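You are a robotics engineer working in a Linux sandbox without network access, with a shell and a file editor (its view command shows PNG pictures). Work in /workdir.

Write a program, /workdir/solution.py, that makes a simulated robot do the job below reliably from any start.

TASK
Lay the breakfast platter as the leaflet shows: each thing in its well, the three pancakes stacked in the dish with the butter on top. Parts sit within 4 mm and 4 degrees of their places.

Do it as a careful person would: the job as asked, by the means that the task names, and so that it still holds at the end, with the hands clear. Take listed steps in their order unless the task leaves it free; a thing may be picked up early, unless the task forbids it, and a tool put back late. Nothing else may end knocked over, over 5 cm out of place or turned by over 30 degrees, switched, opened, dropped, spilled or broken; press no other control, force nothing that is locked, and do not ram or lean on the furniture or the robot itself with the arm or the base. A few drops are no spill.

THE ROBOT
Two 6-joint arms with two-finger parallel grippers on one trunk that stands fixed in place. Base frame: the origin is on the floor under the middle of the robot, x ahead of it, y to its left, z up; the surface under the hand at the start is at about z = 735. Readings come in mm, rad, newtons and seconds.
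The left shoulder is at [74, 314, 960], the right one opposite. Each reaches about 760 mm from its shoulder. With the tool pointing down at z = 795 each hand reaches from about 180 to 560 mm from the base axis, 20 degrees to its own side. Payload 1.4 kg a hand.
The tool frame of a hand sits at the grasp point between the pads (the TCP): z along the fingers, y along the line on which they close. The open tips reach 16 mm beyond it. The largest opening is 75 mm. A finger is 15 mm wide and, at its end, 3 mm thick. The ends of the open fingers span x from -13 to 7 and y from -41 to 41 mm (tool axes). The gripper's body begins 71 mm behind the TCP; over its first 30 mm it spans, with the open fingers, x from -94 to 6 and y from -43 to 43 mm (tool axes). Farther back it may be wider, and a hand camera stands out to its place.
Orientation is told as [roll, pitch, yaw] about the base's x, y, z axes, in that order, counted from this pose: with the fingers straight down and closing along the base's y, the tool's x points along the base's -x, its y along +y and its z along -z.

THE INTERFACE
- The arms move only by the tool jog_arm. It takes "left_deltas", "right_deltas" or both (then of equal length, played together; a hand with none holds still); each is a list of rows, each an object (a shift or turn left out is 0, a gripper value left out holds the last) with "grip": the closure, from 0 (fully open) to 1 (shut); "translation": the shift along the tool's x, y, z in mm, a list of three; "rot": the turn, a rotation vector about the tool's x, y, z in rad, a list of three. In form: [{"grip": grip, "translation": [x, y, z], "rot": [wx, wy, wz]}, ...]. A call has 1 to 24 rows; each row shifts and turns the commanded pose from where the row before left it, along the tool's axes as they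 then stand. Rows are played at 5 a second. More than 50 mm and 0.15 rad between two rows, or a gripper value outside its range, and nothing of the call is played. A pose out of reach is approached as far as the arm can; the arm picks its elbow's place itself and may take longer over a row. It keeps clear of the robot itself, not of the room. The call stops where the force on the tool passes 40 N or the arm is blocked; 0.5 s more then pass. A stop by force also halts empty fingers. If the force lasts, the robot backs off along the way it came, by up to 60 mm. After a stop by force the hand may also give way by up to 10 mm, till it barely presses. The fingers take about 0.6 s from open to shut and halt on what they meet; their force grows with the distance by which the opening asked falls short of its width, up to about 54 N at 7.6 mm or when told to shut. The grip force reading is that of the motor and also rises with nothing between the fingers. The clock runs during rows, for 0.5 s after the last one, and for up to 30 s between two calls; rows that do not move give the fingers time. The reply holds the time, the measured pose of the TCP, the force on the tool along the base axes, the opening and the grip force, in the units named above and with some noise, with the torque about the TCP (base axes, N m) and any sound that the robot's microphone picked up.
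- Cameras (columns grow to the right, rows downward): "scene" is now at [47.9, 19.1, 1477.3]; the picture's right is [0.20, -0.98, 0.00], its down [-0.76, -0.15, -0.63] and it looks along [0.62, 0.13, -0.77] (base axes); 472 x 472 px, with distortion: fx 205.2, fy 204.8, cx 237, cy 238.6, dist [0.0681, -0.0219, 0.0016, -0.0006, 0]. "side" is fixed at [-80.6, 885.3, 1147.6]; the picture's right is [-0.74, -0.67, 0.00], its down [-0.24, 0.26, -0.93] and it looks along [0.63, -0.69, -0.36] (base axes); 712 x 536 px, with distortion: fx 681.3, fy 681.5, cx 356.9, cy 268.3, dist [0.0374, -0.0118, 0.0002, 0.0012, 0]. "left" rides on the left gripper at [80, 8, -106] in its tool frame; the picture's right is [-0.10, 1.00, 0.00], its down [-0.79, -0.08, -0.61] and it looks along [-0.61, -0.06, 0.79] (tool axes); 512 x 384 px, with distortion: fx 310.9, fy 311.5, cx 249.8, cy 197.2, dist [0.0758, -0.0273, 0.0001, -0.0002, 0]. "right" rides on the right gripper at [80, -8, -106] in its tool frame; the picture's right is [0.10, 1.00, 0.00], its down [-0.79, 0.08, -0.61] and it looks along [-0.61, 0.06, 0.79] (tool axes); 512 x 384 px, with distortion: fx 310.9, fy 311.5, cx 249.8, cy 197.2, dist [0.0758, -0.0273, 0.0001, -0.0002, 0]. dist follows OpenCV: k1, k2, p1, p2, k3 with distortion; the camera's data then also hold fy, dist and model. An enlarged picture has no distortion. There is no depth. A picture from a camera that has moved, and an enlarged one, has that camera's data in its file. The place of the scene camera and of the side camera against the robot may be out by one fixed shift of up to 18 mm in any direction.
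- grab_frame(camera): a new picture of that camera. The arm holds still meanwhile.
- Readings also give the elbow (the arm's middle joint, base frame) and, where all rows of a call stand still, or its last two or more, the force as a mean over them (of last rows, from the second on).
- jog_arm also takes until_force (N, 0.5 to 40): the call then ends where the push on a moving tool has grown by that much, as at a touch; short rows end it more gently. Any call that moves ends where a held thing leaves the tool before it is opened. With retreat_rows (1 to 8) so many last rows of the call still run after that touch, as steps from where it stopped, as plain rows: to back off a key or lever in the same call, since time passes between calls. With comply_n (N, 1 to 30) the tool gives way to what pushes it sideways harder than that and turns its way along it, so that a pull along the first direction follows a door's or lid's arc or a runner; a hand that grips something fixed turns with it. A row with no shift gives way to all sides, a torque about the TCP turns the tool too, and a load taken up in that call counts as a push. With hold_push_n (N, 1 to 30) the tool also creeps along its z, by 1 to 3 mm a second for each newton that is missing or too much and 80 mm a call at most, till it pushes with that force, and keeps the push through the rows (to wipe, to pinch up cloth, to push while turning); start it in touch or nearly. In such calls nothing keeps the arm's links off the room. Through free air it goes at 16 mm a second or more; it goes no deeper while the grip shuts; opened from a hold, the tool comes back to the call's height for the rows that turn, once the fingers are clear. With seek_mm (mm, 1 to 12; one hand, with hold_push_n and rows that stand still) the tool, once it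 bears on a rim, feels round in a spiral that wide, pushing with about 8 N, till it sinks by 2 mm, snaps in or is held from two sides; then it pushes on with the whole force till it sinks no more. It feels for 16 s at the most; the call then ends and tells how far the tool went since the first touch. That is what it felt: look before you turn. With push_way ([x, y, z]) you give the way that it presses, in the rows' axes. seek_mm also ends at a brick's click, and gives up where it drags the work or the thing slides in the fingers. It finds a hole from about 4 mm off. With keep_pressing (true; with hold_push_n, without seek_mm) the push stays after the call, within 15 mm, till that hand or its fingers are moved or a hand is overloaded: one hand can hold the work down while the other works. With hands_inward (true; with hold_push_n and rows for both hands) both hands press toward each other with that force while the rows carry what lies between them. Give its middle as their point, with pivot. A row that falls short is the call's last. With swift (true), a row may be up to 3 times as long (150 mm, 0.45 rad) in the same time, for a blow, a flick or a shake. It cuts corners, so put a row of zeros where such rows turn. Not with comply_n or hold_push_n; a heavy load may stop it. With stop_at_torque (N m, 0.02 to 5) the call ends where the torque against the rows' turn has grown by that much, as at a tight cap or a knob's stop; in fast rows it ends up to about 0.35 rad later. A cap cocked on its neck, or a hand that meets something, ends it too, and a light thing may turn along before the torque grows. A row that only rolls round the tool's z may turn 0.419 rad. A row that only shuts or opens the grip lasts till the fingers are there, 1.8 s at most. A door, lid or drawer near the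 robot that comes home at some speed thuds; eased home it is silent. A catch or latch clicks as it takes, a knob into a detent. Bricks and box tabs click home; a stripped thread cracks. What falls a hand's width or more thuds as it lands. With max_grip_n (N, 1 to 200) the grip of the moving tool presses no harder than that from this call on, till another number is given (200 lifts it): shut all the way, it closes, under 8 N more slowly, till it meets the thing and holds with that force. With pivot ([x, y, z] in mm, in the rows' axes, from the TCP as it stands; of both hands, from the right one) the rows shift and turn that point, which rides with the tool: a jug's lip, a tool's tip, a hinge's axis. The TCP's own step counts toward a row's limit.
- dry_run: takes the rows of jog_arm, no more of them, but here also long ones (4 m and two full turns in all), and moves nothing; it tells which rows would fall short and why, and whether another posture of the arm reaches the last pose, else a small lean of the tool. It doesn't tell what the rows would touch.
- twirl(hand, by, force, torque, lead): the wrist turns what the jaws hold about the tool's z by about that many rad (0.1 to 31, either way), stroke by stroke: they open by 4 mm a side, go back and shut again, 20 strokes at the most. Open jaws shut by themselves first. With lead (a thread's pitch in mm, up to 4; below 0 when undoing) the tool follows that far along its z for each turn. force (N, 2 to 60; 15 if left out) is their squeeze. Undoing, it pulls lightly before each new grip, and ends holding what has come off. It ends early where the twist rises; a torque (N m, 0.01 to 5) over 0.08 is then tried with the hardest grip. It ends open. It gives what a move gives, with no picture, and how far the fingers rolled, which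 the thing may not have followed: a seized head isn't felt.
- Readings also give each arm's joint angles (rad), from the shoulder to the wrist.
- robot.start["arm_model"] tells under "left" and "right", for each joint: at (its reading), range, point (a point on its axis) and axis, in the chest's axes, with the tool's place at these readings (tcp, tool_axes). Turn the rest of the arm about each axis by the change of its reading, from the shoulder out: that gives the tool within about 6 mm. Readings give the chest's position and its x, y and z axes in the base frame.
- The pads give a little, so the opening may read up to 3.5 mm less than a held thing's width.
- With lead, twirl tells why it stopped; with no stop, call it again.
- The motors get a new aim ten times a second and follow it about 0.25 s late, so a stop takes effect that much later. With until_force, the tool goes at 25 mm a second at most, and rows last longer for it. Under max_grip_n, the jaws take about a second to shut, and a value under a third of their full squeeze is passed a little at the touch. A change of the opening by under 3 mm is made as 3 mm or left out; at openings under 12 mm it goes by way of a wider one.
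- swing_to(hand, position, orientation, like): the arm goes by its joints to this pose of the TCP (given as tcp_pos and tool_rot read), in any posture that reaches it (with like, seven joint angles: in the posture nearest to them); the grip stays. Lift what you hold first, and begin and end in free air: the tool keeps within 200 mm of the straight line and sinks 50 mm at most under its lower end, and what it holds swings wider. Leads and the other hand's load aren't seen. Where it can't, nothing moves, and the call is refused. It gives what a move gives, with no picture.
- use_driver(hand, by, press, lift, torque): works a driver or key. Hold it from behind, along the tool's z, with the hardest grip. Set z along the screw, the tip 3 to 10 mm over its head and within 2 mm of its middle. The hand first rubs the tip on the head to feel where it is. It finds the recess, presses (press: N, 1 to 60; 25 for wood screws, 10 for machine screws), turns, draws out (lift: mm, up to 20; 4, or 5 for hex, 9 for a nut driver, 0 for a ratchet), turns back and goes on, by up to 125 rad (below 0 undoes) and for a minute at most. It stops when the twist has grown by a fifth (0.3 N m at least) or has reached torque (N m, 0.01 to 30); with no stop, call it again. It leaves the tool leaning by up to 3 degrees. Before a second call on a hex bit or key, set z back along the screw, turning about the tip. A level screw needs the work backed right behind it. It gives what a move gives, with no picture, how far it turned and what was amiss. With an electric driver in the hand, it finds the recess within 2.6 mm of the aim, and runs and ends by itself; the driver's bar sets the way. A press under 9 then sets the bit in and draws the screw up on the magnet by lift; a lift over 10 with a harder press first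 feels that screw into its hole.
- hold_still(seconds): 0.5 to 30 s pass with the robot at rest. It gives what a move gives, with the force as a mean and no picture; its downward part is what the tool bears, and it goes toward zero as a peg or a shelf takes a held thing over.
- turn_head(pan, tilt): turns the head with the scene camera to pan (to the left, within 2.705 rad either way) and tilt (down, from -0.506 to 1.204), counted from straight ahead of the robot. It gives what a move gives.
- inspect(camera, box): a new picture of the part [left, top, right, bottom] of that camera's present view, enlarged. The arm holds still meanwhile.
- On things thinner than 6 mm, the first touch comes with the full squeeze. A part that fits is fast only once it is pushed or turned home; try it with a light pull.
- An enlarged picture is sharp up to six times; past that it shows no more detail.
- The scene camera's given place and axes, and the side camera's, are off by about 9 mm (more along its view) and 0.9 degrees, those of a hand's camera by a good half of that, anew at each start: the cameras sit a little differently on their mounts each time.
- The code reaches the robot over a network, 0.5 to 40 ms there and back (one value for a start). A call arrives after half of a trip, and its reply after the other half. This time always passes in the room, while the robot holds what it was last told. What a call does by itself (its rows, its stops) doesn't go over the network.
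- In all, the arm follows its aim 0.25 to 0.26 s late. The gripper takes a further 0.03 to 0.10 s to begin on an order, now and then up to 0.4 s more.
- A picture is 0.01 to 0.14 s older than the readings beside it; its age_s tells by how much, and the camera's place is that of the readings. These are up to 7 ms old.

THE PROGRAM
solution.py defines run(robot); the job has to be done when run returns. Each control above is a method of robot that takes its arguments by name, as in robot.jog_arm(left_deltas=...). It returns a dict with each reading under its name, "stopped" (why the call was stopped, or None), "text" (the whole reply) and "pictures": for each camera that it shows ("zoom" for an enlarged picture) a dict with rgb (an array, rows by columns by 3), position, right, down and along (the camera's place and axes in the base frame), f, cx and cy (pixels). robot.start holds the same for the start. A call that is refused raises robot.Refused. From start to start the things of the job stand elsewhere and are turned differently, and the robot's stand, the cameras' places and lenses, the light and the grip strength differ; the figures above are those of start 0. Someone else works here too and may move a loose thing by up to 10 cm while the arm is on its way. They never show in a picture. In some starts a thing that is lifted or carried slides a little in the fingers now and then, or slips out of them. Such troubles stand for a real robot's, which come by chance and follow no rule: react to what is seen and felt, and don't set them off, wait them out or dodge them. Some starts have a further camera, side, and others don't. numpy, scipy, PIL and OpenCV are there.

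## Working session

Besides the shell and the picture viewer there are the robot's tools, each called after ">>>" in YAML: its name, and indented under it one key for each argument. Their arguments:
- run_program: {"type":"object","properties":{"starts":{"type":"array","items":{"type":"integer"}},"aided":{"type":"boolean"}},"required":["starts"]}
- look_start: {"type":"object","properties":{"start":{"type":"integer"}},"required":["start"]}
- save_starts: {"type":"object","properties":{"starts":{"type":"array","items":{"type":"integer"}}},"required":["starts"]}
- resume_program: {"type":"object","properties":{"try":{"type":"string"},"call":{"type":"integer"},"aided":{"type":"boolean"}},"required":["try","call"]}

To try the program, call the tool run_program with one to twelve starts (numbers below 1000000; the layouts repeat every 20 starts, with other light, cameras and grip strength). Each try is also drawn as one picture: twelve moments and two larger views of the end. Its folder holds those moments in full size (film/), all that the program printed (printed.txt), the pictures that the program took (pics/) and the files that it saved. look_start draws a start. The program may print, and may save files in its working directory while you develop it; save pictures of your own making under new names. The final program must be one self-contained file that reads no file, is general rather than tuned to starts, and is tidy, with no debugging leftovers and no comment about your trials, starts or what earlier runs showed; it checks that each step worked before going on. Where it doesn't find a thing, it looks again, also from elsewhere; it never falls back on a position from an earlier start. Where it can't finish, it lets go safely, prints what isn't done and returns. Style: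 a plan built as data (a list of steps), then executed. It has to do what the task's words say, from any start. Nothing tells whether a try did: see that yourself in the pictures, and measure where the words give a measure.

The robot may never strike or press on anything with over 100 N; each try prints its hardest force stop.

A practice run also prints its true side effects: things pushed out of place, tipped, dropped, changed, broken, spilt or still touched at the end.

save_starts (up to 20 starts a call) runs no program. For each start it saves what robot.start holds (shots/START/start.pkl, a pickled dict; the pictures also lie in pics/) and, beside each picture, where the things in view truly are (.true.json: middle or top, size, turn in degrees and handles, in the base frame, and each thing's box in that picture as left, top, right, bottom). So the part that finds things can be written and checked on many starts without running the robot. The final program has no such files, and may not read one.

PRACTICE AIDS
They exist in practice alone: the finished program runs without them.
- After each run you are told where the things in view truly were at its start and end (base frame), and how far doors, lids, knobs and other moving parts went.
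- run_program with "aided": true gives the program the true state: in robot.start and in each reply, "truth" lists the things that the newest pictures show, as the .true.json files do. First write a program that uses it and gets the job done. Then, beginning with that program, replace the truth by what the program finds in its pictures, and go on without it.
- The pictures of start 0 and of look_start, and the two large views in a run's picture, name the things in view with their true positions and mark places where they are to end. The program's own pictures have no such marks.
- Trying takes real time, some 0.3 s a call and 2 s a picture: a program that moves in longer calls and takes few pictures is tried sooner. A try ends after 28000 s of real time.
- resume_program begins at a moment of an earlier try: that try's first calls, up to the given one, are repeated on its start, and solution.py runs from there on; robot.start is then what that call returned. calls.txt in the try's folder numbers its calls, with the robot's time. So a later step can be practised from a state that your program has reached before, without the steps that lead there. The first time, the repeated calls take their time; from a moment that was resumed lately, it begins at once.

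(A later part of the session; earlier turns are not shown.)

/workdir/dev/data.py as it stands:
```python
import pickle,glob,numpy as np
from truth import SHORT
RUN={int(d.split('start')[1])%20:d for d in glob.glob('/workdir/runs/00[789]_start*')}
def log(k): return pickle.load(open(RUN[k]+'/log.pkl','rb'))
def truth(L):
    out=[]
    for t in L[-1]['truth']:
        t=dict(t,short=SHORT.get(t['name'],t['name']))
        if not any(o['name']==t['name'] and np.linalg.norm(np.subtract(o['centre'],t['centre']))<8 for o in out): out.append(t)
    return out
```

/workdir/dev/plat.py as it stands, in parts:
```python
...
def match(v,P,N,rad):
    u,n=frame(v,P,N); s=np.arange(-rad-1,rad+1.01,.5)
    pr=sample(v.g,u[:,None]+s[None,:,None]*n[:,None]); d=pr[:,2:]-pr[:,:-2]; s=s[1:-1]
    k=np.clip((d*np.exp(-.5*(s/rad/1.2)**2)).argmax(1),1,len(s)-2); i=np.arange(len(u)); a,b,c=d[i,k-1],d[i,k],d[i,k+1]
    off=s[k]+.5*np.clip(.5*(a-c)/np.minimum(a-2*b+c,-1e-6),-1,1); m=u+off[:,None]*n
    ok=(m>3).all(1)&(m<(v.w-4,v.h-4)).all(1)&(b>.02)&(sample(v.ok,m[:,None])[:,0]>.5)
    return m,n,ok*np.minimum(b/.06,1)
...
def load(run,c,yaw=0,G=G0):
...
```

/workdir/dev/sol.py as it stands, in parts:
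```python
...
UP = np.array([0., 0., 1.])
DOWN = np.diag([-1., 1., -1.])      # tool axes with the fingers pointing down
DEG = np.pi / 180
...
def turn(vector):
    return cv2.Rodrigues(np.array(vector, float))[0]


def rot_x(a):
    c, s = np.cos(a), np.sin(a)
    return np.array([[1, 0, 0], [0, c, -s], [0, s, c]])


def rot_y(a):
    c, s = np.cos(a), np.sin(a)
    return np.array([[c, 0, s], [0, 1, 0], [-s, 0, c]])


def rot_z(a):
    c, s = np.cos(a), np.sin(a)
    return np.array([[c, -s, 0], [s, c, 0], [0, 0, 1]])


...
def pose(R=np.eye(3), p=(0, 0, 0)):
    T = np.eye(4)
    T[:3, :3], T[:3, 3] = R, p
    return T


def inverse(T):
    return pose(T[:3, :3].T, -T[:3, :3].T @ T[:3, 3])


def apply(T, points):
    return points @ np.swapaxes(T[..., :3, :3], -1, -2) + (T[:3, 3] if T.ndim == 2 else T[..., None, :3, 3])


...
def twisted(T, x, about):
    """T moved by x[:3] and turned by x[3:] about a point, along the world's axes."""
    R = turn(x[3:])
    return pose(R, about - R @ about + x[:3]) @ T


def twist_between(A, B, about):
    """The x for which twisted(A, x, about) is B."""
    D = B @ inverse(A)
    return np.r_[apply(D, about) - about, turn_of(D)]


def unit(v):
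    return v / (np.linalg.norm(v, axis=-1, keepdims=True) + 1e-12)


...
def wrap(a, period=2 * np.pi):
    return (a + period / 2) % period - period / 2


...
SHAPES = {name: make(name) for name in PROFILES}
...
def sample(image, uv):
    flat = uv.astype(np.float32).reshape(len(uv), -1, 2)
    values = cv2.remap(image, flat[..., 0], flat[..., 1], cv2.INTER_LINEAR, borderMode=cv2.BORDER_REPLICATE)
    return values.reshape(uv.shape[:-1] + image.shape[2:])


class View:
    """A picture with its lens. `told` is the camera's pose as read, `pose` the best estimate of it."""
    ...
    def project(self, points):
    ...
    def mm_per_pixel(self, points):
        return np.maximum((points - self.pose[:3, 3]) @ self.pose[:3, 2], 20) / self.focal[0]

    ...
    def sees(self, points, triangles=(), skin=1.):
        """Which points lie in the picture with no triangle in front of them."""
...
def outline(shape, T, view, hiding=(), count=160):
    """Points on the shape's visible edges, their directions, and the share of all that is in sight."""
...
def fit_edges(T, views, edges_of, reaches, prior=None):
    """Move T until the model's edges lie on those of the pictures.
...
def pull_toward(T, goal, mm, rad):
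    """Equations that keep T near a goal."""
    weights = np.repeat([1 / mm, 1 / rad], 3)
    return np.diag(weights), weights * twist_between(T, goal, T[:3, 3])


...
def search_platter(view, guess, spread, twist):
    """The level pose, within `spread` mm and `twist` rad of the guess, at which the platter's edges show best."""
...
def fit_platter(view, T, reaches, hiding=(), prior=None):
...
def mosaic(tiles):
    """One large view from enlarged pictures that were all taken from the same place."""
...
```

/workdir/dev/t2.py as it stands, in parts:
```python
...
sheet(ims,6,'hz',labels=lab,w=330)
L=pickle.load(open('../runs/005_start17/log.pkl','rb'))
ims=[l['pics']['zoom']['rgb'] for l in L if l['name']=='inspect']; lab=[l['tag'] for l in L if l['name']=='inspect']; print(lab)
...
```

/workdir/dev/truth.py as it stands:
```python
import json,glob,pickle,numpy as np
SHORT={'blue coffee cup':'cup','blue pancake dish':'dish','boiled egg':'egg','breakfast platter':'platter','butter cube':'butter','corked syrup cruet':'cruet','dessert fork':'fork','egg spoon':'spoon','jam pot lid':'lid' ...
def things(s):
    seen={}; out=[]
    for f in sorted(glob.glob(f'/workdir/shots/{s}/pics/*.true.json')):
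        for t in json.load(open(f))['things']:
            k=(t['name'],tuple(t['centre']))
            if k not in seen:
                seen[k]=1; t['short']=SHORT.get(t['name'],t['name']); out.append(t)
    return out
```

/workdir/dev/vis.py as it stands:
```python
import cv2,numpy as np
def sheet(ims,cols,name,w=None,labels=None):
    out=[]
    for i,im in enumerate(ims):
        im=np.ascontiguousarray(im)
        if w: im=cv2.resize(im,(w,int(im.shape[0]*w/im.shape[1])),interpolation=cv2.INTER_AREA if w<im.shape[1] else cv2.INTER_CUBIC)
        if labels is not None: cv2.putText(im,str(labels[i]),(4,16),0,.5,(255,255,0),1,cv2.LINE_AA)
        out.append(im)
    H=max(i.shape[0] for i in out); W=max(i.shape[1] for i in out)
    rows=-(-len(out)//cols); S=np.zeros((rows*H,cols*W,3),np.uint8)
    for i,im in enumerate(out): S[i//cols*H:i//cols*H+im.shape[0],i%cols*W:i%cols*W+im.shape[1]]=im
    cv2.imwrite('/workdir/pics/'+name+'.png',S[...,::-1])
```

```bash
cd /workdir/dev/src; cat > f_kinematics.py <<'E'

# ---------------------------------------------------------------- the arms' geometry and its errors

SIDES = {'left': 1., 'right': -1.}
JOINT_RANGE = np.array([[-2.583, -1.536, .035, -1.536, .035, -2.059], [3.019, 2.059, 3.054, 1.536, 3.107, 2.059]])
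WRIST_TO_TCP = np.array([44, 0, 166.3])
UPPER_ARM, FOREARM = 264., np.hypot(245, 60)


def shoulder(hand):
    return np.array([60., 300 * SIDES[hand], 960])


def chain(hand, q):
    """The tool's pose, a point on each joint's axis, and each axis."""
    s = SIDES[hand]
    points, axes, R = [shoulder(hand)], [-s * UP], rot_z(-s * q[0])
    for offset, axis, joint in (((20, 0, 0), (0, 1, 0), rot_y(q[1])),
                                ((0, 0, 264), (0, 1, 0), rot_y(q[2] - np.pi / 2)),
                                ((245, 0, 60), (0, 1, 0), rot_y(q[3])),
                                ((74, 0, 0), (0, 0, s), rot_z(s * (q[4] - np.pi / 2))),
                                ((0, 0, 0), (-s, 0, 0), rot_x(-s * q[5]))):
        points.append(points[-1] + R @ offset)
        axes.append(R @ axis)
        R = R @ joint
    R = R @ rot_y(np.pi / 2)
    return pose(R, points[-1] + R @ WRIST_TO_TCP), np.array(points), np.array(axes)


def forward(hand, q):
    return chain(hand, q)[0]


def joints_for(hand, T):
    """Joint angles for any array of tool poses, and the reach that is left in mm."""
    s, R = SIDES[hand], T[..., :3, :3]
    w = T[..., :3, 3] - R @ WRIST_TO_TCP - shoulder(hand)
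    azimuth = np.arctan2(w[..., 1], w[..., 0])
    c, n = np.cos(azimuth)[..., None], np.sin(azimuth)[..., None]
    radial, lateral = c * R[..., 0, :] + n * R[..., 1, :], c * R[..., 1, :] - n * R[..., 0, :]
    pitch = np.pi / 2 + wrap(np.arctan2(-R[..., 2, 2], radial[..., 2]) - np.pi / 2)
    u, v = np.hypot(w[..., 0], w[..., 1]) - 20 - 74 * np.cos(pitch), w[..., 2] + 74 * np.sin(pitch)
    d = np.hypot(u, v)
    lift = np.arctan2(u, v) - np.arccos(np.clip((UPPER_ARM ** 2 + d ** 2 - FOREARM ** 2) / (2 * UPPER_ARM * d), -1, 1))
    elbow = np.arccos(np.clip((d ** 2 - UPPER_ARM ** 2 - FOREARM ** 2) / (2 * UPPER_ARM * FOREARM), -1, 1)) + np.arctan2(60, 245)
    q = np.stack([-s * azimuth, lift, elbow, pitch - lift - elbow + np.pi / 2,
                  s * np.arcsin(np.clip(lateral[..., 2], -1, 1)) + np.pi / 2,
                  -s * np.arctan2(lateral[..., 0], lateral[..., 1])], -1)
    return q, UPPER_ARM + FOREARM - d


def gravity_torque(hand, q):
    T, P, axes = chain(hand, q)
    centres = np.array([(P[1] + P[2]) / 2, (P[2] + P[3]) / 2, (P[3] + P[4]) / 2,
                        P[4] + T[:3, :3] @ (0, 0, 15), P[4] + T[:3, :3] @ (10, 0, 70)])
    weights = 9.81e-3 * np.array([1.4, 1., .45, .4, .6])
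    moments = np.array([weights[max(j - 1, 0):] @ (centres[max(j - 1, 0):] - P[j]) for j in range(6)])
    return (np.cross(moments, -UP) * axes).sum(1)


class ArmModel:
    """Where a hand and its camera truly are, given the motors' readings; learnt from pictures of the platter.

    The parameters are, six each: the base's pose, the camera's mounting, and for each joint
    its zero, its give under load and its play.
    """
    EXPECTED = np.zeros((5, 6))
    SPREAD = np.array([[25, 25, 25, 2 * DEG, 2 * DEG, 2 * DEG], [6, 6, 6, DEG, DEG, DEG], [2 * DEG] * 6, [.01, .3 * DEG, .3 * DEG, DEG, DEG, DEG], [.3 * DEG] * 6])

    def __init__(self, hand, mount):
        self.hand, self.told_mount, self.values, self.sightings = hand, mount, self.EXPECTED.copy(), []

    def base(self, values=None):
        return twisted(np.eye(4), (self.values if values is None else values)[0], shoulder(self.hand))

    def mount(self, values=None):
        x = (self.values if values is None else values)[1]
        return self.told_mount @ pose(turn(x[3:]), x[:3])

    def bend(self, q, drive, values=None):
        zero, give, play = (self.values if values is None else values)[2:]
        return zero + give * gravity_torque(self.hand, q) + play * np.tanh(drive / .004)

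    def tool(self, q, drive, values=None):
        """The tool's true pose at joint readings q, with the motors aiming `drive` beyond them."""
        return self.base(values) @ forward(self.hand, q + self.bend(q, drive, values))

    def readings_for(self, T, drive=0.):
        """The joint readings at which the tool truly has the pose T."""
        true = q = joints_for(self.hand, inverse(self.base()) @ T)[0]
        for _ in range(2):
            q = true - self.bend(q, drive)
        return q

    def learn(self, q, drive, camera, information):
        """Take in one measured pose of the camera, with its information about a twist at the camera."""
        covariance = np.linalg.inv(information) + np.diag([.35] * 3 + [.07 * DEG] * 3) ** 2
        self.sightings.append((q, drive, camera, np.linalg.cholesky(np.linalg.inv(covariance)).T))

        def misses(z):
            values = self.EXPECTED + self.SPREAD * z.reshape(5, 6)
            return np.array([weight @ twist_between(seen, self.tool(q, drive, values) @ self.mount(values), seen[:3, 3])
                             for q, drive, seen, weight in self.sightings])
        z = ((self.values - self.EXPECTED) / self.SPREAD).ravel()
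        now = misses(z)
        J, trust = np.stack([(misses(z + 1e-3 * e) - now) / 1e-3 for e in np.eye(30)], -1), np.ones(len(now))
        for _ in range(4):
            A = (J * trust[:, None, None]).reshape(-1, 30)
            z = z - np.linalg.solve(A.T @ A + np.eye(30), A.T @ (now * trust[:, None]).ravel() + z)
            now = misses(z)
            trust = 1 / np.sqrt(1 + (now ** 2).sum(1) / 60)
        self.values = self.EXPECTED + self.SPREAD * z.reshape(5, 6)
        self.misses = now

E
cd ..; cat src/*.py > sol.py; cat > t4.py <<'E'
from sol import *
from data import *
from vis import *
import time
np.set_printoptions(precision=2,suppress=True,linewidth=190)
def read(r,h): return pose(Rotation.from_euler('xyz',r[h+'_tool_rot']).as_matrix()@DOWN,r[h+'_tcp_pos'])
def cam_info(view,f,P):
    cam=P@inverse(f.pose)@view.pose
    d=view.pose[:3,3]-f.pose[:3,3]; S=np.eye(6); S[:3,3:]=np.cross(np.eye(3),d)   # twist at camera -> twist at platter
    return cam,S.T@f.information@S
C=pickle.load(open('cal20.pkl','rb')); vals=[]; models={}; E=[]
for k in range(20):
    L=log(k); P=C[k]['P']; st=L[-1]['start']
    for h in SIDES:
        m=ArmModel(h,inverse(read(st,h))@View(st['pictures'][h],h).told); ls=[l for l in L if l['tag']=='cal' and l['k']['camera']==h]; errs=[]; t0=time.time()
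        todo=list(ls)
        for n in range(12):
            if not todo: break
            l=todo.pop(0); v=View(l['pics'][h],h); q=joints_for(h,read(l['r'],h))[0]; dr=joints_for(h,l['C'][h])[0]-q
            if np.abs(dr).max()>.1: continue
            v.pose=m.tool(q,dr)@m.mount()
            T=search_platter(v,P,60,9*DEG); g=fit_platter(v,T,(8,6,5,4,3,2,1.5,1,.7))
            if g.match[0]<.75: todo.append(l); continue
            e=twist_between(P,g.pose,P[:3,3]); errs.append(np.linalg.norm(e[:3]))
            if len(m.sightings)>=6: E.append(np.r_[e[:3],e[3:]/DEG])
            m.learn(q,dr,*cam_info(v,g,P))
        print(k,h,np.array(errs).round(1),np.sqrt((m.misses**2).mean()).round(2),round(time.time()-t0,1))
        u=m.values/DEG; u[:2,:3]=m.values[:2,:3]; vals.append(u); models[k,h]=m
vals=np.array(vals); print(vals[::2].mean(0)); print(vals[1::2].mean(0)); print(vals.std(0)); print(np.sqrt(np.mean(np.square(E),0)))
pickle.dump(models,open('models20.pkl','wb'))
E
python t4.py
```

```text
Traceback (most recent call last):
  File "/workdir/dev/t4.py", line 19, in <module>
    l=todo.pop(0); v=View(l['pics'][h],h); q=joints_for(h,read(l['r'],h))[0]; dr=joints_for(h,l['C'][h])[0]-q
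                                                          ~~~~^^^^^^^^^^
  File "/workdir/dev/t4.py", line 6, in read
    def read(r,h): return pose(Rotation.from_euler('xyz',r[h+'_tool_rot']).as_matrix()@DOWN,r[h+'_tcp_pos'])
                                                         ~^^^^^^^^^^^^^^^
KeyError: 'left_tool_rot'
```

```bash
cd /workdir/dev; python - <<'E'
from data import *
L=log(0)
for n in ('grab_frame','inspect','jog_arm'):
    l=[l for l in L if l['name']==n][-1]; print(n,list(l['r'].keys()), l['r']['text'][:200], l['pics'] and {k:{a:(b if a!='rgb' else 0) for a,b in v.items()} for k,v in l['pics'].items()})
E
sed -i "s/ls=\[l for l in L if l\['tag'\]=='cal' and l\['k'\]\['camera'\]==h\]/ls=[dict(l,r=L[i-1]['r']) for i,l in enumerate(L) if l['tag']=='cal' and l['k']['camera']==h]/" t4.py; python t4.py
```

```text
grab_frame ['stopped', 'text', 'taken', 'truth'] taken {'right': {'position': array([ 504.2, -248.8,  928.6]), 'right': array([-0.0444,  0.9981, -0.0428]), 'down': array([0.3539, 0.0558, 0.9336]), 'along': array([ 0.9342,  0.0262, -0.3557]), 'f': 310.9, 'cx': 249.8, 'cy': 197.2, 'fy': 311.5, 'dist': array([ 0.0758, -0.0273,  0.0001, -0.0002,  0.    ]), 'model': 'radial', 'age_s': 0.023, 'rgb': 0}}
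inspect ['stopped', 'text', '2.23 times; it has an f, cx and cy of its own', 'truth'] 2.23 times; it has an f, cx and cy of its own {'zoom': {'position': array([ 504.2, -248.8,  928.6]), 'right': array([-0.0444,  0.9981, -0.0428]), 'down': array([0.3539, 0.0558, 0.9336]), 'along': array([ 0.9342,  0.0262, -0.3557]), 'f': 694.4, 'cx': 261.9, 'cy': 429.4, 'age_s': 0.043, 'rgb': 0}}
jog_arm ['stopped', 'text', 'time', 'left_tcp_pos', 'left_tool_rot', 'left_contact_force', 'left_mean force', 'left_ft_torque', 'left_opening', 'left_finger_force', 'left_joint angles', 'left_elbow', 'right_tcp_pos', 'right_tool_rot', 'right_contact_force', 'right_mean force', 'right_ft_torque', 'right_opening', 'right_finger_force', 'right_joint angles', 'right_elbow', "right joints allow a turn about the tool's z of", 'chest position', 'chest axes', 'head pan, tilt', 'truth'] time: 93.9
left_tcp_pos: [225.0, 541.1, 978.1]
left_tool_rot: [-0.009, -0.005, 0.885]
left_contact_force: [1.2, 1.7, 0.5]
left_mean force: [1.12, 1.52, -0.08]
left_ft_torque: [0.0, -0.06, 0.0]
left_op {}
0 left [8.5 3.1 2.  3.6 1.  1.2 1.3 0.3] 0.32 1.1
0 right [12.6  4.2  2.4  1.6  4.8  1.9  1.   0.9] 0.36 1.0
1 left [11.8  5.5  1.7 11.1  1.   1.   0.3  1.4] 0.29 1.1
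1 right [5.1 3.8 4.5 1.9 3.3 0.9 0.6 1.8] 0.5 1.1
2 left [14.4  3.7  1.3  0.4  2.1  1.1  0.9  1.1] 0.28 1.2
2 right [11.   5.9  3.1  2.6  1.9  1.1  0.7  1.1] 0.27 1.1
3 left [16.4  9.4  6.3  5.4  1.   1.   0.6  0.8] 0.31 1.0
3 right [26.1  6.   3.6  3.   4.5  0.7  2.8  1.1] 0.43 1.0
4 left [15.   1.7  2.5  3.3  3.5  1.7  0.5  0.9] 0.25 1.1
4 right [4.6 4.2 2.  3.  2.  0.8 1.  1.7] 0.4 1.0
5 left [10.4  2.5  4.8  6.1  1.   1.8  2.1  1.5] 0.36 1.0
5 right [8.5 3.4 2.1 6.1 0.7 2.3 1.  1.2] 0.37 1.0
6 left [18.1  3.1  4.6  0.5  3.8  1.   1.4  2. ] 0.32 1.0
6 right [15.8  5.9  3.4  2.6  1.5  2.8  2.4  1.6] 0.4 1.1
7 left [5.1 2.3 3.9 2.3 1.7 1.1 1.6 0.6] 0.33 1.0
7 right [17.   6.6  2.5  1.4  3.4  2.2  2.8  0.9] 0.47 1.0
8 left [10.   2.5  1.3  0.7  1.2  1.1  1.2  1.5] 0.41 1.0
8 right [11.4  1.9  5.2  1.4  3.7  1.8  4.8  3.2] 0.74 1.0
9 left [5.4 5.9 2.9 1.5 0.3 3.7 0.8 0.8] 0.36 1.0
9 right [36.3 10.2  9.4  1.6  1.6  2.9  0.7  1.2] 0.41 1.0
10 left [27.4  2.5  6.1  0.7  1.9  0.8  3.4  0.9] 0.36 1.0
10 right [17.1 10.9  5.8  1.   1.   1.7  0.6  1.5] 0.3 1.0
11 left [6.2 4.3 3.3 2.2 1.6 0.6 1.1 1.5] 0.23 1.0
11 right [8.7 2.  2.3 3.3 3.1 2.2 1.2 1.6] 0.47 1.0
12 left [12.5  6.7  2.7  2.1  2.4  2.4  1.3  0.1] 0.38 1.0
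12 right [15.  11.3  1.6  2.5  1.3  1.   1.4  0.8] 0.31 1.1
13 left [8.6 5.6 2.4 1.7 2.7 1.  0.5 1.3] 0.31 1.0
13 right [ 6.5  4.2 10.8  3.6  6.9  0.5  0.6  1.3] 0.4 1.0
14 left [14.6  5.8  3.9  1.8  2.8  1.3  0.6  1.9] 0.54 1.0
14 right [20.2  6.   3.6  4.9  2.   2.7  1.5  2.4] 0.63 1.0
15 left [19.6  4.3  1.9  3.8  1.6  2.7  1.8  0.2] 0.31 1.2
15 right [14.   6.5  2.9  0.3  2.8  1.3  1.8  0.7] 0.4 1.1
16 left [16.9  8.5  4.6  2.3  1.6  0.9  1.2  0.7] 0.31 1.1
16 right [9.4 7.3 4.3 2.4 0.7 1.7 0.8 0.4] 0.34 1.0
17 left [25.7  4.3 15.7  3.4  1.4  2.6  0.8  1.2] 0.44 1.1
17 right [8.9 9.2 4.9 3.7 3.3 2.  2.6 0.5] 0.56 1.1
18 left [10.7  5.7  3.2  4.2  0.3  0.9  2.1  0.9] 0.33 1.1
18 right [10.6  5.7  3.5  2.6  0.2  0.4  0.9  1.2] 0.26 1.0
19 left [17.4  2.5  3.1  0.8  5.   2.8  2.4  0.6] 0.43 1.0
19 right [17.2  1.5  4.1  3.1  0.6  0.8  1.5  0.6] 0.35 1.1
[[ 2.48 -1.22 -1.76  0.11 -0.7  -0.17]
 [-0.79 -0.47 -1.43 -0.02 -0.05 -0.06]
 [ 0.17 -0.1   0.2   0.29  1.02  0.24]
 [ 0.    0.05  0.03  0.43  0.49  0.07]
 [-0.19 -0.08 -0.04 -0.05 -0.09 -0.07]]
[[ 1.77  0.49 -1.17 -0.16 -0.77  0.02]
 [ 1.07  0.55  0.74 -0.06  0.02 -0.01]
 [ 0.02 -0.12  0.24  0.15  0.27  0.18]
 [ 0.    0.06  0.03  0.45  0.51  0.03]
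 [-0.18 -0.07 -0.01 -0.03 -0.09 -0.1 ]]
[[8.15 2.78 2.46 0.23 0.35 0.26]
 [3.08 2.84 5.38 0.28 0.32 0.38]
 [0.26 0.49 0.46 1.71 1.35 1.9 ]
 [0.   0.02 0.05 0.26 0.31 0.16]
 [0.04 0.04 0.04 0.04 0.04 0.05]]
[0.92 1.07 0.53 0.17 0.15 0.12]
```

```bash
cd /workdir/dev; python - <<'E'
import re
s=open('src/f_kinematics.py').read()
a=s.index("    EXPECTED = np.zeros"); b=s.index("    def __init__(self, hand, mount)")
s=s[:a]+'''    UNITS = np.where(np.arange(30).reshape(5, 6) % np.array([[6], [6], [30], [30], [30]]) < 3, 1, DEG)
    EXPECTED = UNITS * [[0, 0, 0, 0, -.7, 0], [0] * 6, [0] * 6, [0, .055, .03, .5, .55, .05], [-.19, -.075, -.03, -.04, -.09, -.085]]
    SPREAD = UNITS * [[25, 25, 25, .4, .5, 1.5], [3.5, 3, 6, .45, .45, .45], [.6, .7, .7, 2, 2, 2], [.01, .03, .06, .35, .35, .3], [.05] * 6]

'''+s[b:]
s=s.replace("np.where(np.arange(30).reshape(5, 6) % np.array([[6], [6], [30], [30], [30]]) < 3, 1, DEG)","np.array([[1, 1, 1, DEG, DEG, DEG]] * 2 + [[DEG] * 6] * 3)")
open('src/f_kinematics.py','w').write(s)
E
cat src/*.py > sol.py; python t4.py | tail -16
cat > dset.py <<'E'
from sol import *
from data import *
from vis import *
import time
np.set_printoptions(precision=2,suppress=True,linewidth=190)
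def read(r,h): return pose(Rotation.from_euler('xyz',r[h+'_tool_rot']).as_matrix()@DOWN,r[h+'_tcp_pos'])
CAL=pickle.load(open('/workdir/dev/cal20.pkl','rb')); MODELS=pickle.load(open('/workdir/dev/models20.pkl','rb'))
def layout(k):
    """mosaic view, and list of (kind, truth, scene zoom, hand frame, hand zoom)"""
    L=log(k); S=CAL[k]['scene']; M=mosaic([View(l['pics']['zoom'],'scene') for l in L if l['tag']=='tile']); M.pose=S@M.told; M.slack=1.5
    things=[dict(t,kind=t['short'].replace('eggcup','egg cup'),views={}) for t in truth(L) if t['short'].replace('eggcup','egg cup') in SHAPES]
    for i,l in enumerate(L[:-1]):
        if l['name']=='jog_arm': r=l['r']
        if l['tag'] not in SHORT: continue
        c=l['k']['camera']; v=View(list(l['pics'].values())[0],c)
        if c=='scene': v.pose=S@v.told; v.slack=1.5
        else:
            q=joints_for(c,read(r,c))[0]; dr=joints_for(c,l['C'][c])[0]-q
            if np.abs(dr).max()>.1: continue
            m=MODELS[k,c]; v.tool=m.tool(q,dr); v.pose=v.tool@m.mount(); v.slack=2
        cand=[t for t in things if t['name']==l['tag']]
        key='scene' if c=='scene' else 'hand' if l['name']=='grab_frame' else 'zoom'
        if key=='hand': t=min(cand,key=lambda t:np.linalg.norm((np.array(t['centre'])-v.tool[:3,3])[:2]+v.tool[:2,0]*-25))
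        elif key=='scene': t=min(cand,key=lambda t:np.linalg.norm(v.project(np.array(t['centre']))-v.size/2))
        t['views'][key]=v
    return M,things,L
def draw(view,shape,T,crop=1.25,w=300,hiding=(),img=None):
    im=np.clip(view.rgb,0,255).astype(np.uint8) if img is None else img
    c=view.project(T[:3,3]); r=shape.radius*crop/view.mm_per_pixel(T[:3,3]); s=w/(2*r)
    A=np.array([[s,0,w/2-s*c[0]],[0,s,w/2-s*c[1]]]); im=cv2.warpAffine(im,A,(w,w),flags=cv2.INTER_CUBIC)
    p=outline(shape,T,view,hiding,int(w*.5))[0]
    for u in view.project(p)@A[:,:2].T+A[:,2]: cv2.circle(im,(int(round(u[0]*16)),int(round(u[1]*16))),6,(0,255,255),-1,cv2.LINE_AA,4)
    return im
E
cat > t5.py <<'E'
from dset import *
rows=[];ims=[];lab=[]
for k in range(20):
    M,things,L=layout(k); P=CAL[k]['P']
    g=np.stack(np.meshgrid(np.arange(-100,100,7.),np.arange(-170,170,7.),[0]),-1).reshape(-1,3)
    ref={'wood':np.median(sample(M.tone,M.project(apply(P,g))),0)}
    b=[t for t in truth(L) if t['short']=='board'][0]; ref['green']=np.median(sample(M.tone,M.project(g[:,[1,0,2]]*.9+b['centre'])),0)
    ref['table']=np.median(sample(M.tone,M.project(g*(.3,3,1)+P[:3,3]+(210,0,-15))),0)
    col={}
    for t in things:
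        kind=t['kind']; sh=SHAPES[kind]; v=t['views'].get('scene')
        if v is None or (t['tilt']>4 and kind not in('egg','napkin','dish')): continue
        R=rot_z(t['yaw']*DEG)
        if kind in('fork','spoon'): R=R@rot_z(np.pi/2)
        if kind=='napkin': R=R@rot_x(np.pi/2)
        T0=pose(R,t['centre']-(R@(10,0,0) if kind=='cup' else 0))
        f=fit_edges(T0,[v],lambda T,v:(*outline(sh,T,v),None),(5,4,3,2,1.5,1),lambda T:pull_toward(T,T0,3,.3))
        if k in(1,2): ims.append(draw(v,sh,f.pose,w=240)); lab.append('%s %.2f'%(kind,f.match[0]))
        p=apply(f.pose,sh.points); s=v.sees(p,[apply(f.pose,sh.vertices)[sh.faces]]); tone=sample(v.tone,v.project(p))
        for c in set(sh.colours):
            m=s&(sh.colours[sh.point_face]==c)
            if m.sum()>15: col.setdefault(c,[]).append(tone[m])
    rows.append((ref,{c:np.vstack(x) for c,x in col.items()}))
sheet(ims,8,'fits',labels=lab)
pickle.dump(rows,open('col.pkl','wb'))
for c in ('wood','green','table'): a=np.array([r[c] for r,_ in rows]); print(c,a.mean(0),a.std(0))
for c in sorted({c for _,x in rows for c in x}):
    a=np.array([np.median(x[c],0)-r['green'] for r,x in rows if c in x]); b=np.array([np.median(x[c],0)-r['wood'] for r,x in rows if c in x])
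    sp=np.array([np.subtract(*np.percentile(x[c],[84,16],axis=0))/2 for r,x in rows if c in x])
    print(c.ljust(7),len(a),'-green',a.mean(0),a.std(0),'-wood',b.mean(0),b.std(0),'within',sp.mean(0))
E
time python t5.py
```

```text
[[ 2.42 -1.13 -2.04  0.04 -0.76 -0.29]
 [-0.74 -0.51 -1.37 -0.02 -0.07 -0.04]
 [ 0.05 -0.06  0.09  0.34  1.03  0.27]
 [ 0.    0.05  0.03  0.55  0.62  0.06]
 [-0.19 -0.07 -0.03 -0.04 -0.09 -0.08]]
[[ 1.48  0.37 -1.14 -0.09 -0.83  0.03]
 [ 1.05  0.41  0.92 -0.06  0.03 -0.02]
 [ 0.01  0.01  0.13  0.19  0.28  0.18]
 [ 0.    0.06  0.03  0.5   0.62  0.06]
 [-0.18 -0.08 -0.02 -0.04 -0.09 -0.09]]
[[8.17 2.64 1.89 0.13 0.25 0.45]
 [2.92 2.69 5.5  0.27 0.23 0.19]
 [0.07 0.2  0.31 1.8  1.35 2.18]
 [0.   0.01 0.01 0.15 0.09 0.02]
 [0.02 0.02 0.02 0.02 0.02 0.02]]
[0.72 0.79 0.31 0.14 0.14 0.1 ]Traceback (most recent call last):
  File "/workdir/dev/t5.py", line 16, in <module>
    T0=pose(R,t['centre']-(R@(10,0,0) if kind=='cup' else 0))
              ~~~~~~~~~~~^^~~~~~~~~~~~~~~~~~~~~~~~~~~~~~~~~~
TypeError: unsupported operand type(s) for -: 'list' and 'int'

real	0m1.451s
user	0m1.392s
sys	0m0.215s
```

View /workdir/pics/fits.png

```text
The path /workdir/pics/fits.png does not exist. Please provide a valid path.
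```

```bash
cd /workdir/dev; sed -i "s/T0=pose(R,t\['centre'\]-/T0=pose(R,np.array(t['centre'])-/" t5.py; time python t5.py
```

```text
wood [4.88 0.26 0.49] [0.11 0.03 0.05]
green [ 5.06 -0.1   0.14] [0.13 0.03 0.05]
table [4.9  0.23 0.46] [0.11 0.03 0.05]
amber   14 -green [-0.59  0.42  0.46] [0.06 0.04 0.05] -wood [-0.41  0.06  0.11] [0.05 0.03 0.05] within [0.2  0.18 0.23]
band    20 -green [0.04 0.15 0.01] [0.04 0.01 0.01] -wood [ 0.22 -0.22 -0.34] [0.03 0.01 0.02] within [0.13 0.01 0.01]
blue    20 -green [-0.27 -0.07 -0.3 ] [0.06 0.01 0.01] -wood [-0.09 -0.44 -0.65] [0.06 0.01 0.02] within [0.27 0.07 0.14]
butter  13 -green [-0.14  0.16  0.28] [0.07 0.03 0.03] -wood [ 0.04 -0.2  -0.06] [0.09 0.01 0.04] within [0.3  0.03 0.08]
cork    14 -green [-0.06  0.26  0.27] [0.09 0.02 0.03] -wood [ 0.11 -0.1  -0.08] [0.08 0.02 0.03] within [0.21 0.04 0.05]
crumb   20 -green [-0.12  0.16  0.22] [0.07 0.01 0.02] -wood [ 0.06 -0.2  -0.13] [0.08 0.01 0.03] within [0.18 0.06 0.08]
crust   20 -green [-0.23  0.52  0.49] [0.05 0.03 0.04] -wood [-0.05  0.16  0.14] [0.04 0.02 0.03] within [0.08 0.04 0.08]
handle  20 -green [-0.71  0.3   0.15] [0.07 0.02 0.02] -wood [-0.53 -0.07 -0.2 ] [0.06 0.01 0.02] within [0.26 0.09 0.08]
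jam     14 -green [-0.95  0.91  0.27] [0.07 0.06 0.02] -wood [-0.77  0.55 -0.09] [0.06 0.07 0.03] within [0.14 0.07 0.03]
red     20 -green [-0.55  0.66  0.22] [0.05 0.02 0.01] -wood [-0.37  0.29 -0.13] [0.04 0.02 0.03] within [0.13 0.23 0.12]
shell   20 -green [-0.2   0.38  0.38] [0.08 0.03 0.02] -wood [-0.02  0.02  0.03] [0.08 0.02 0.03] within [0.22 0.06 0.08]
steel   20 -green [-0.05  0.1  -0.07] [0.07 0.01 0.02] -wood [ 0.13 -0.26 -0.43] [0.05 0.01 0.02] within [0.35 0.04 0.06]
white   20 -green [ 0.1   0.11 -0.06] [0.08 0.01 0.01] -wood [ 0.28 -0.25 -0.41] [0.07 0.01 0.02] within [0.16 0.03 0.03]
real	0m18.526s
user	0m23.442s
sys	0m1.030s
```

View /workdir/pics/fits.png

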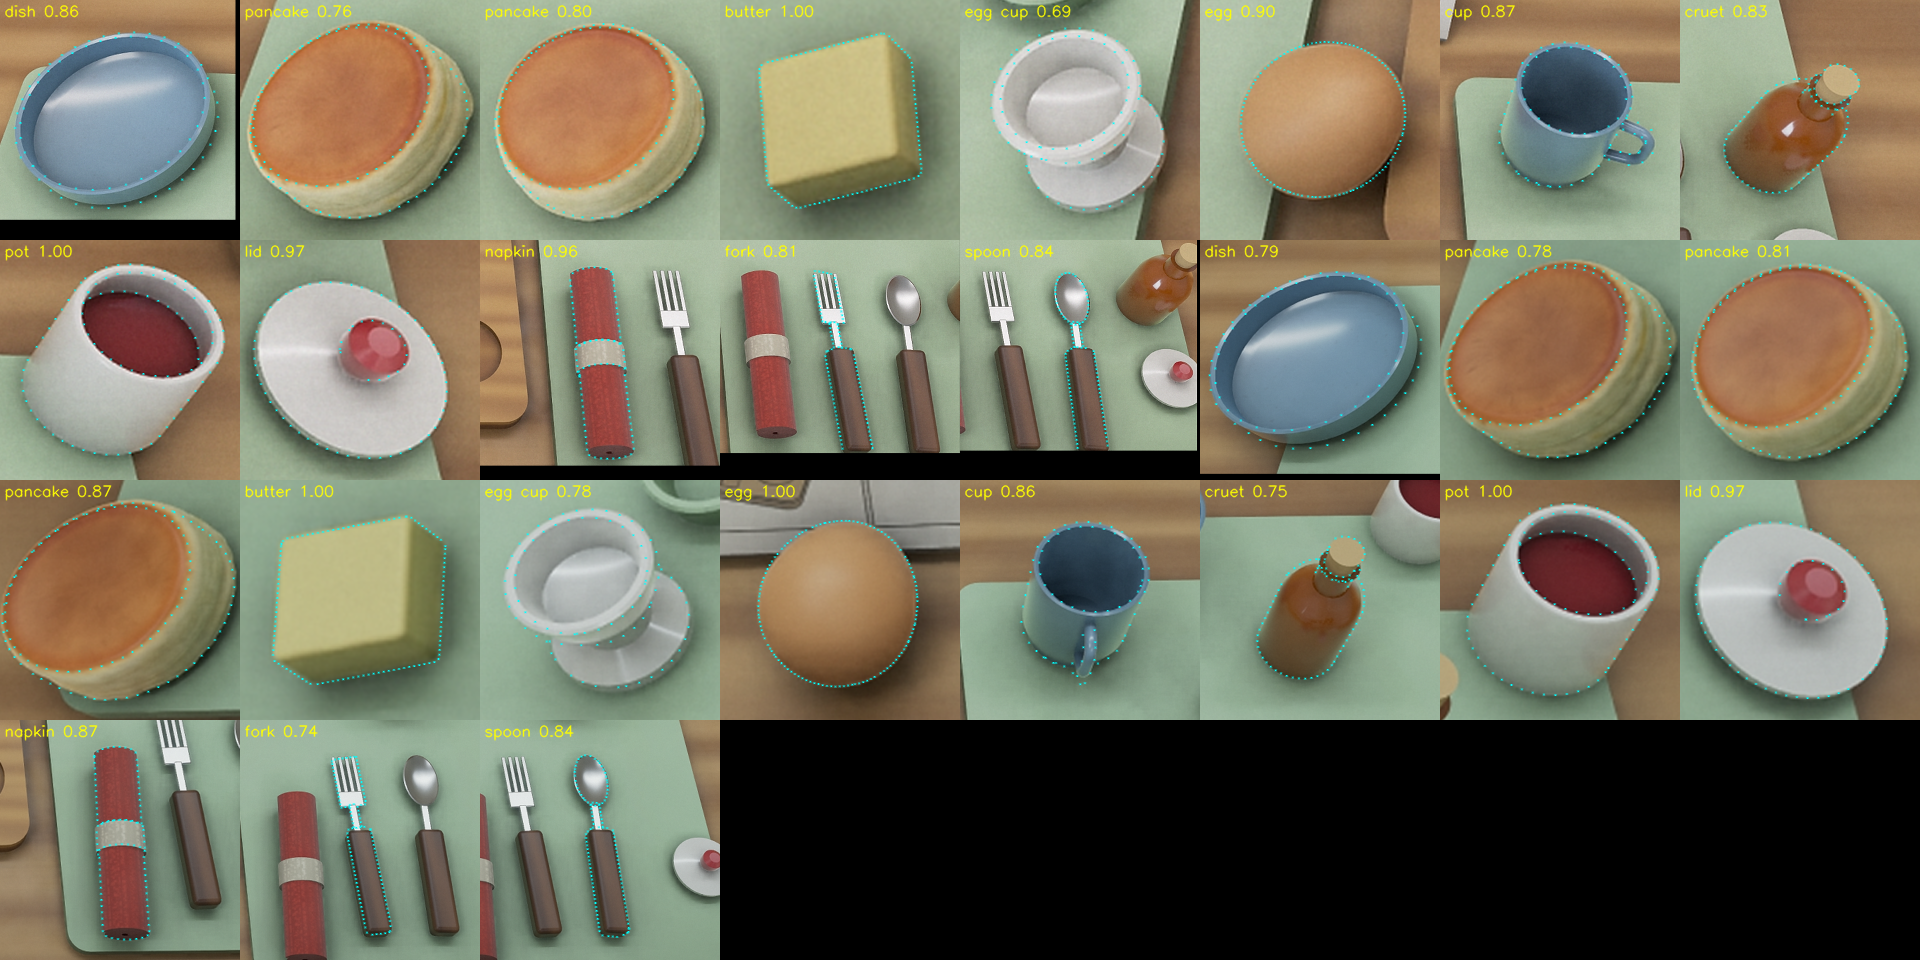

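```bash
cd /workdir/dev; cat > t6.py <<'E'
from dset import *
L=pickle.load(open('../runs/005_start17/log.pkl','rb'))
Z=[(l['tag'],View(l['pics']['zoom'],'side')) for l in L if l['name']=='inspect']
P=CAL[17]['P']; v=Z[0][1]
T=search_platter(v,P,60,4*DEG); g=fit_platter(v,T,(8,6,5,4,3,2,1.5,1,.7)); print(g.match); S=P@inverse(g.pose)
M,things,_=layout(17); ims=[]; SIDEV={}
for t in things:
    vs=[v for tag,v in Z if tag==t['name']]
    for v in vs: v.pose=S@v.told; v.slack=2
    v=min(vs,key=lambda v:np.linalg.norm(v.project(np.array(t['centre']))-v.size/2)); SIDEV[t['kind'],tuple(t['centre'])]=v
    c=np.array(t['centre']); print(t['kind'],t['centre'],t['tilt'],t['yaw'],np.degrees(np.arcsin(unit(v.pose[:3,3]-c)[2])).round())
    if t['kind'] not in('dish','cup','egg cup','cruet','lid','pot'): continue
    side=unit(np.cross(c-v.pose[:3,3],UP)); h={'dish':75,'cup':55,'cruet':55}.get(t['kind'],32); s=640/2/h
    a=(np.arange(640)-320)/s; pts=c+a[None,:,None]*side-a[:,None,None]*UP
    im=sample(v.rgb,v.project(pts)).copy(); ov=im.copy(); z0=SHAPES[t['kind']].height/2
    for m in range(-70,100,10):
        cv2.line(ov,(int(320+m*s),0),(int(320+m*s),640),(0,0,255)); y=int(320-(m-z0)*s); cv2.line(ov,(0,y),(640,y),(0,0,255)); cv2.putText(im,str(m),(0,y),0,.45,(255,255,0))
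    ims.append(cv2.addWeighted(im,.7,ov,.3,0))
sheet(ims,3,'prof'); pickle.dump(SIDEV,open('side17.pkl','wb'))
E
python t6.py
```

```text
[np.float32(0.9777189)]
dish [598.0, 478.0, 756.0] 0 -105.0 15.0
pancake [423.0, 533.0, 754.0] 20 -79.0 14.0
pancake [419.0, 354.0, 755.0] 0 66.0 16.0
pancake [314.0, 531.0, 754.0] 19 45.0 14.0
butter [308.0, 347.0, 750.0] 0 9.0 16.0
egg cup [503.0, 348.0, 762.0] 0 175.0 16.0
egg [605.0, 244.0, 755.0] 98 34.0 18.0
cup [591.0, -203.0, 772.0] 0 -174.0 27.0
cruet [604.0, -342.0, 788.0] 0 53.0 32.0
pot [508.0, -262.0, 763.0] 0 81.0 29.0
lid [418.0, -370.0, 756.0] 0 -60.0 33.0
napkin [383.0, -165.0, 759.0] 0 -90.0 25.0
fork [383.0, -225.0, 751.0] 0 -88.0 27.0
spoon [383.0, -281.0, 751.0] 0 -92.0 29.0
```

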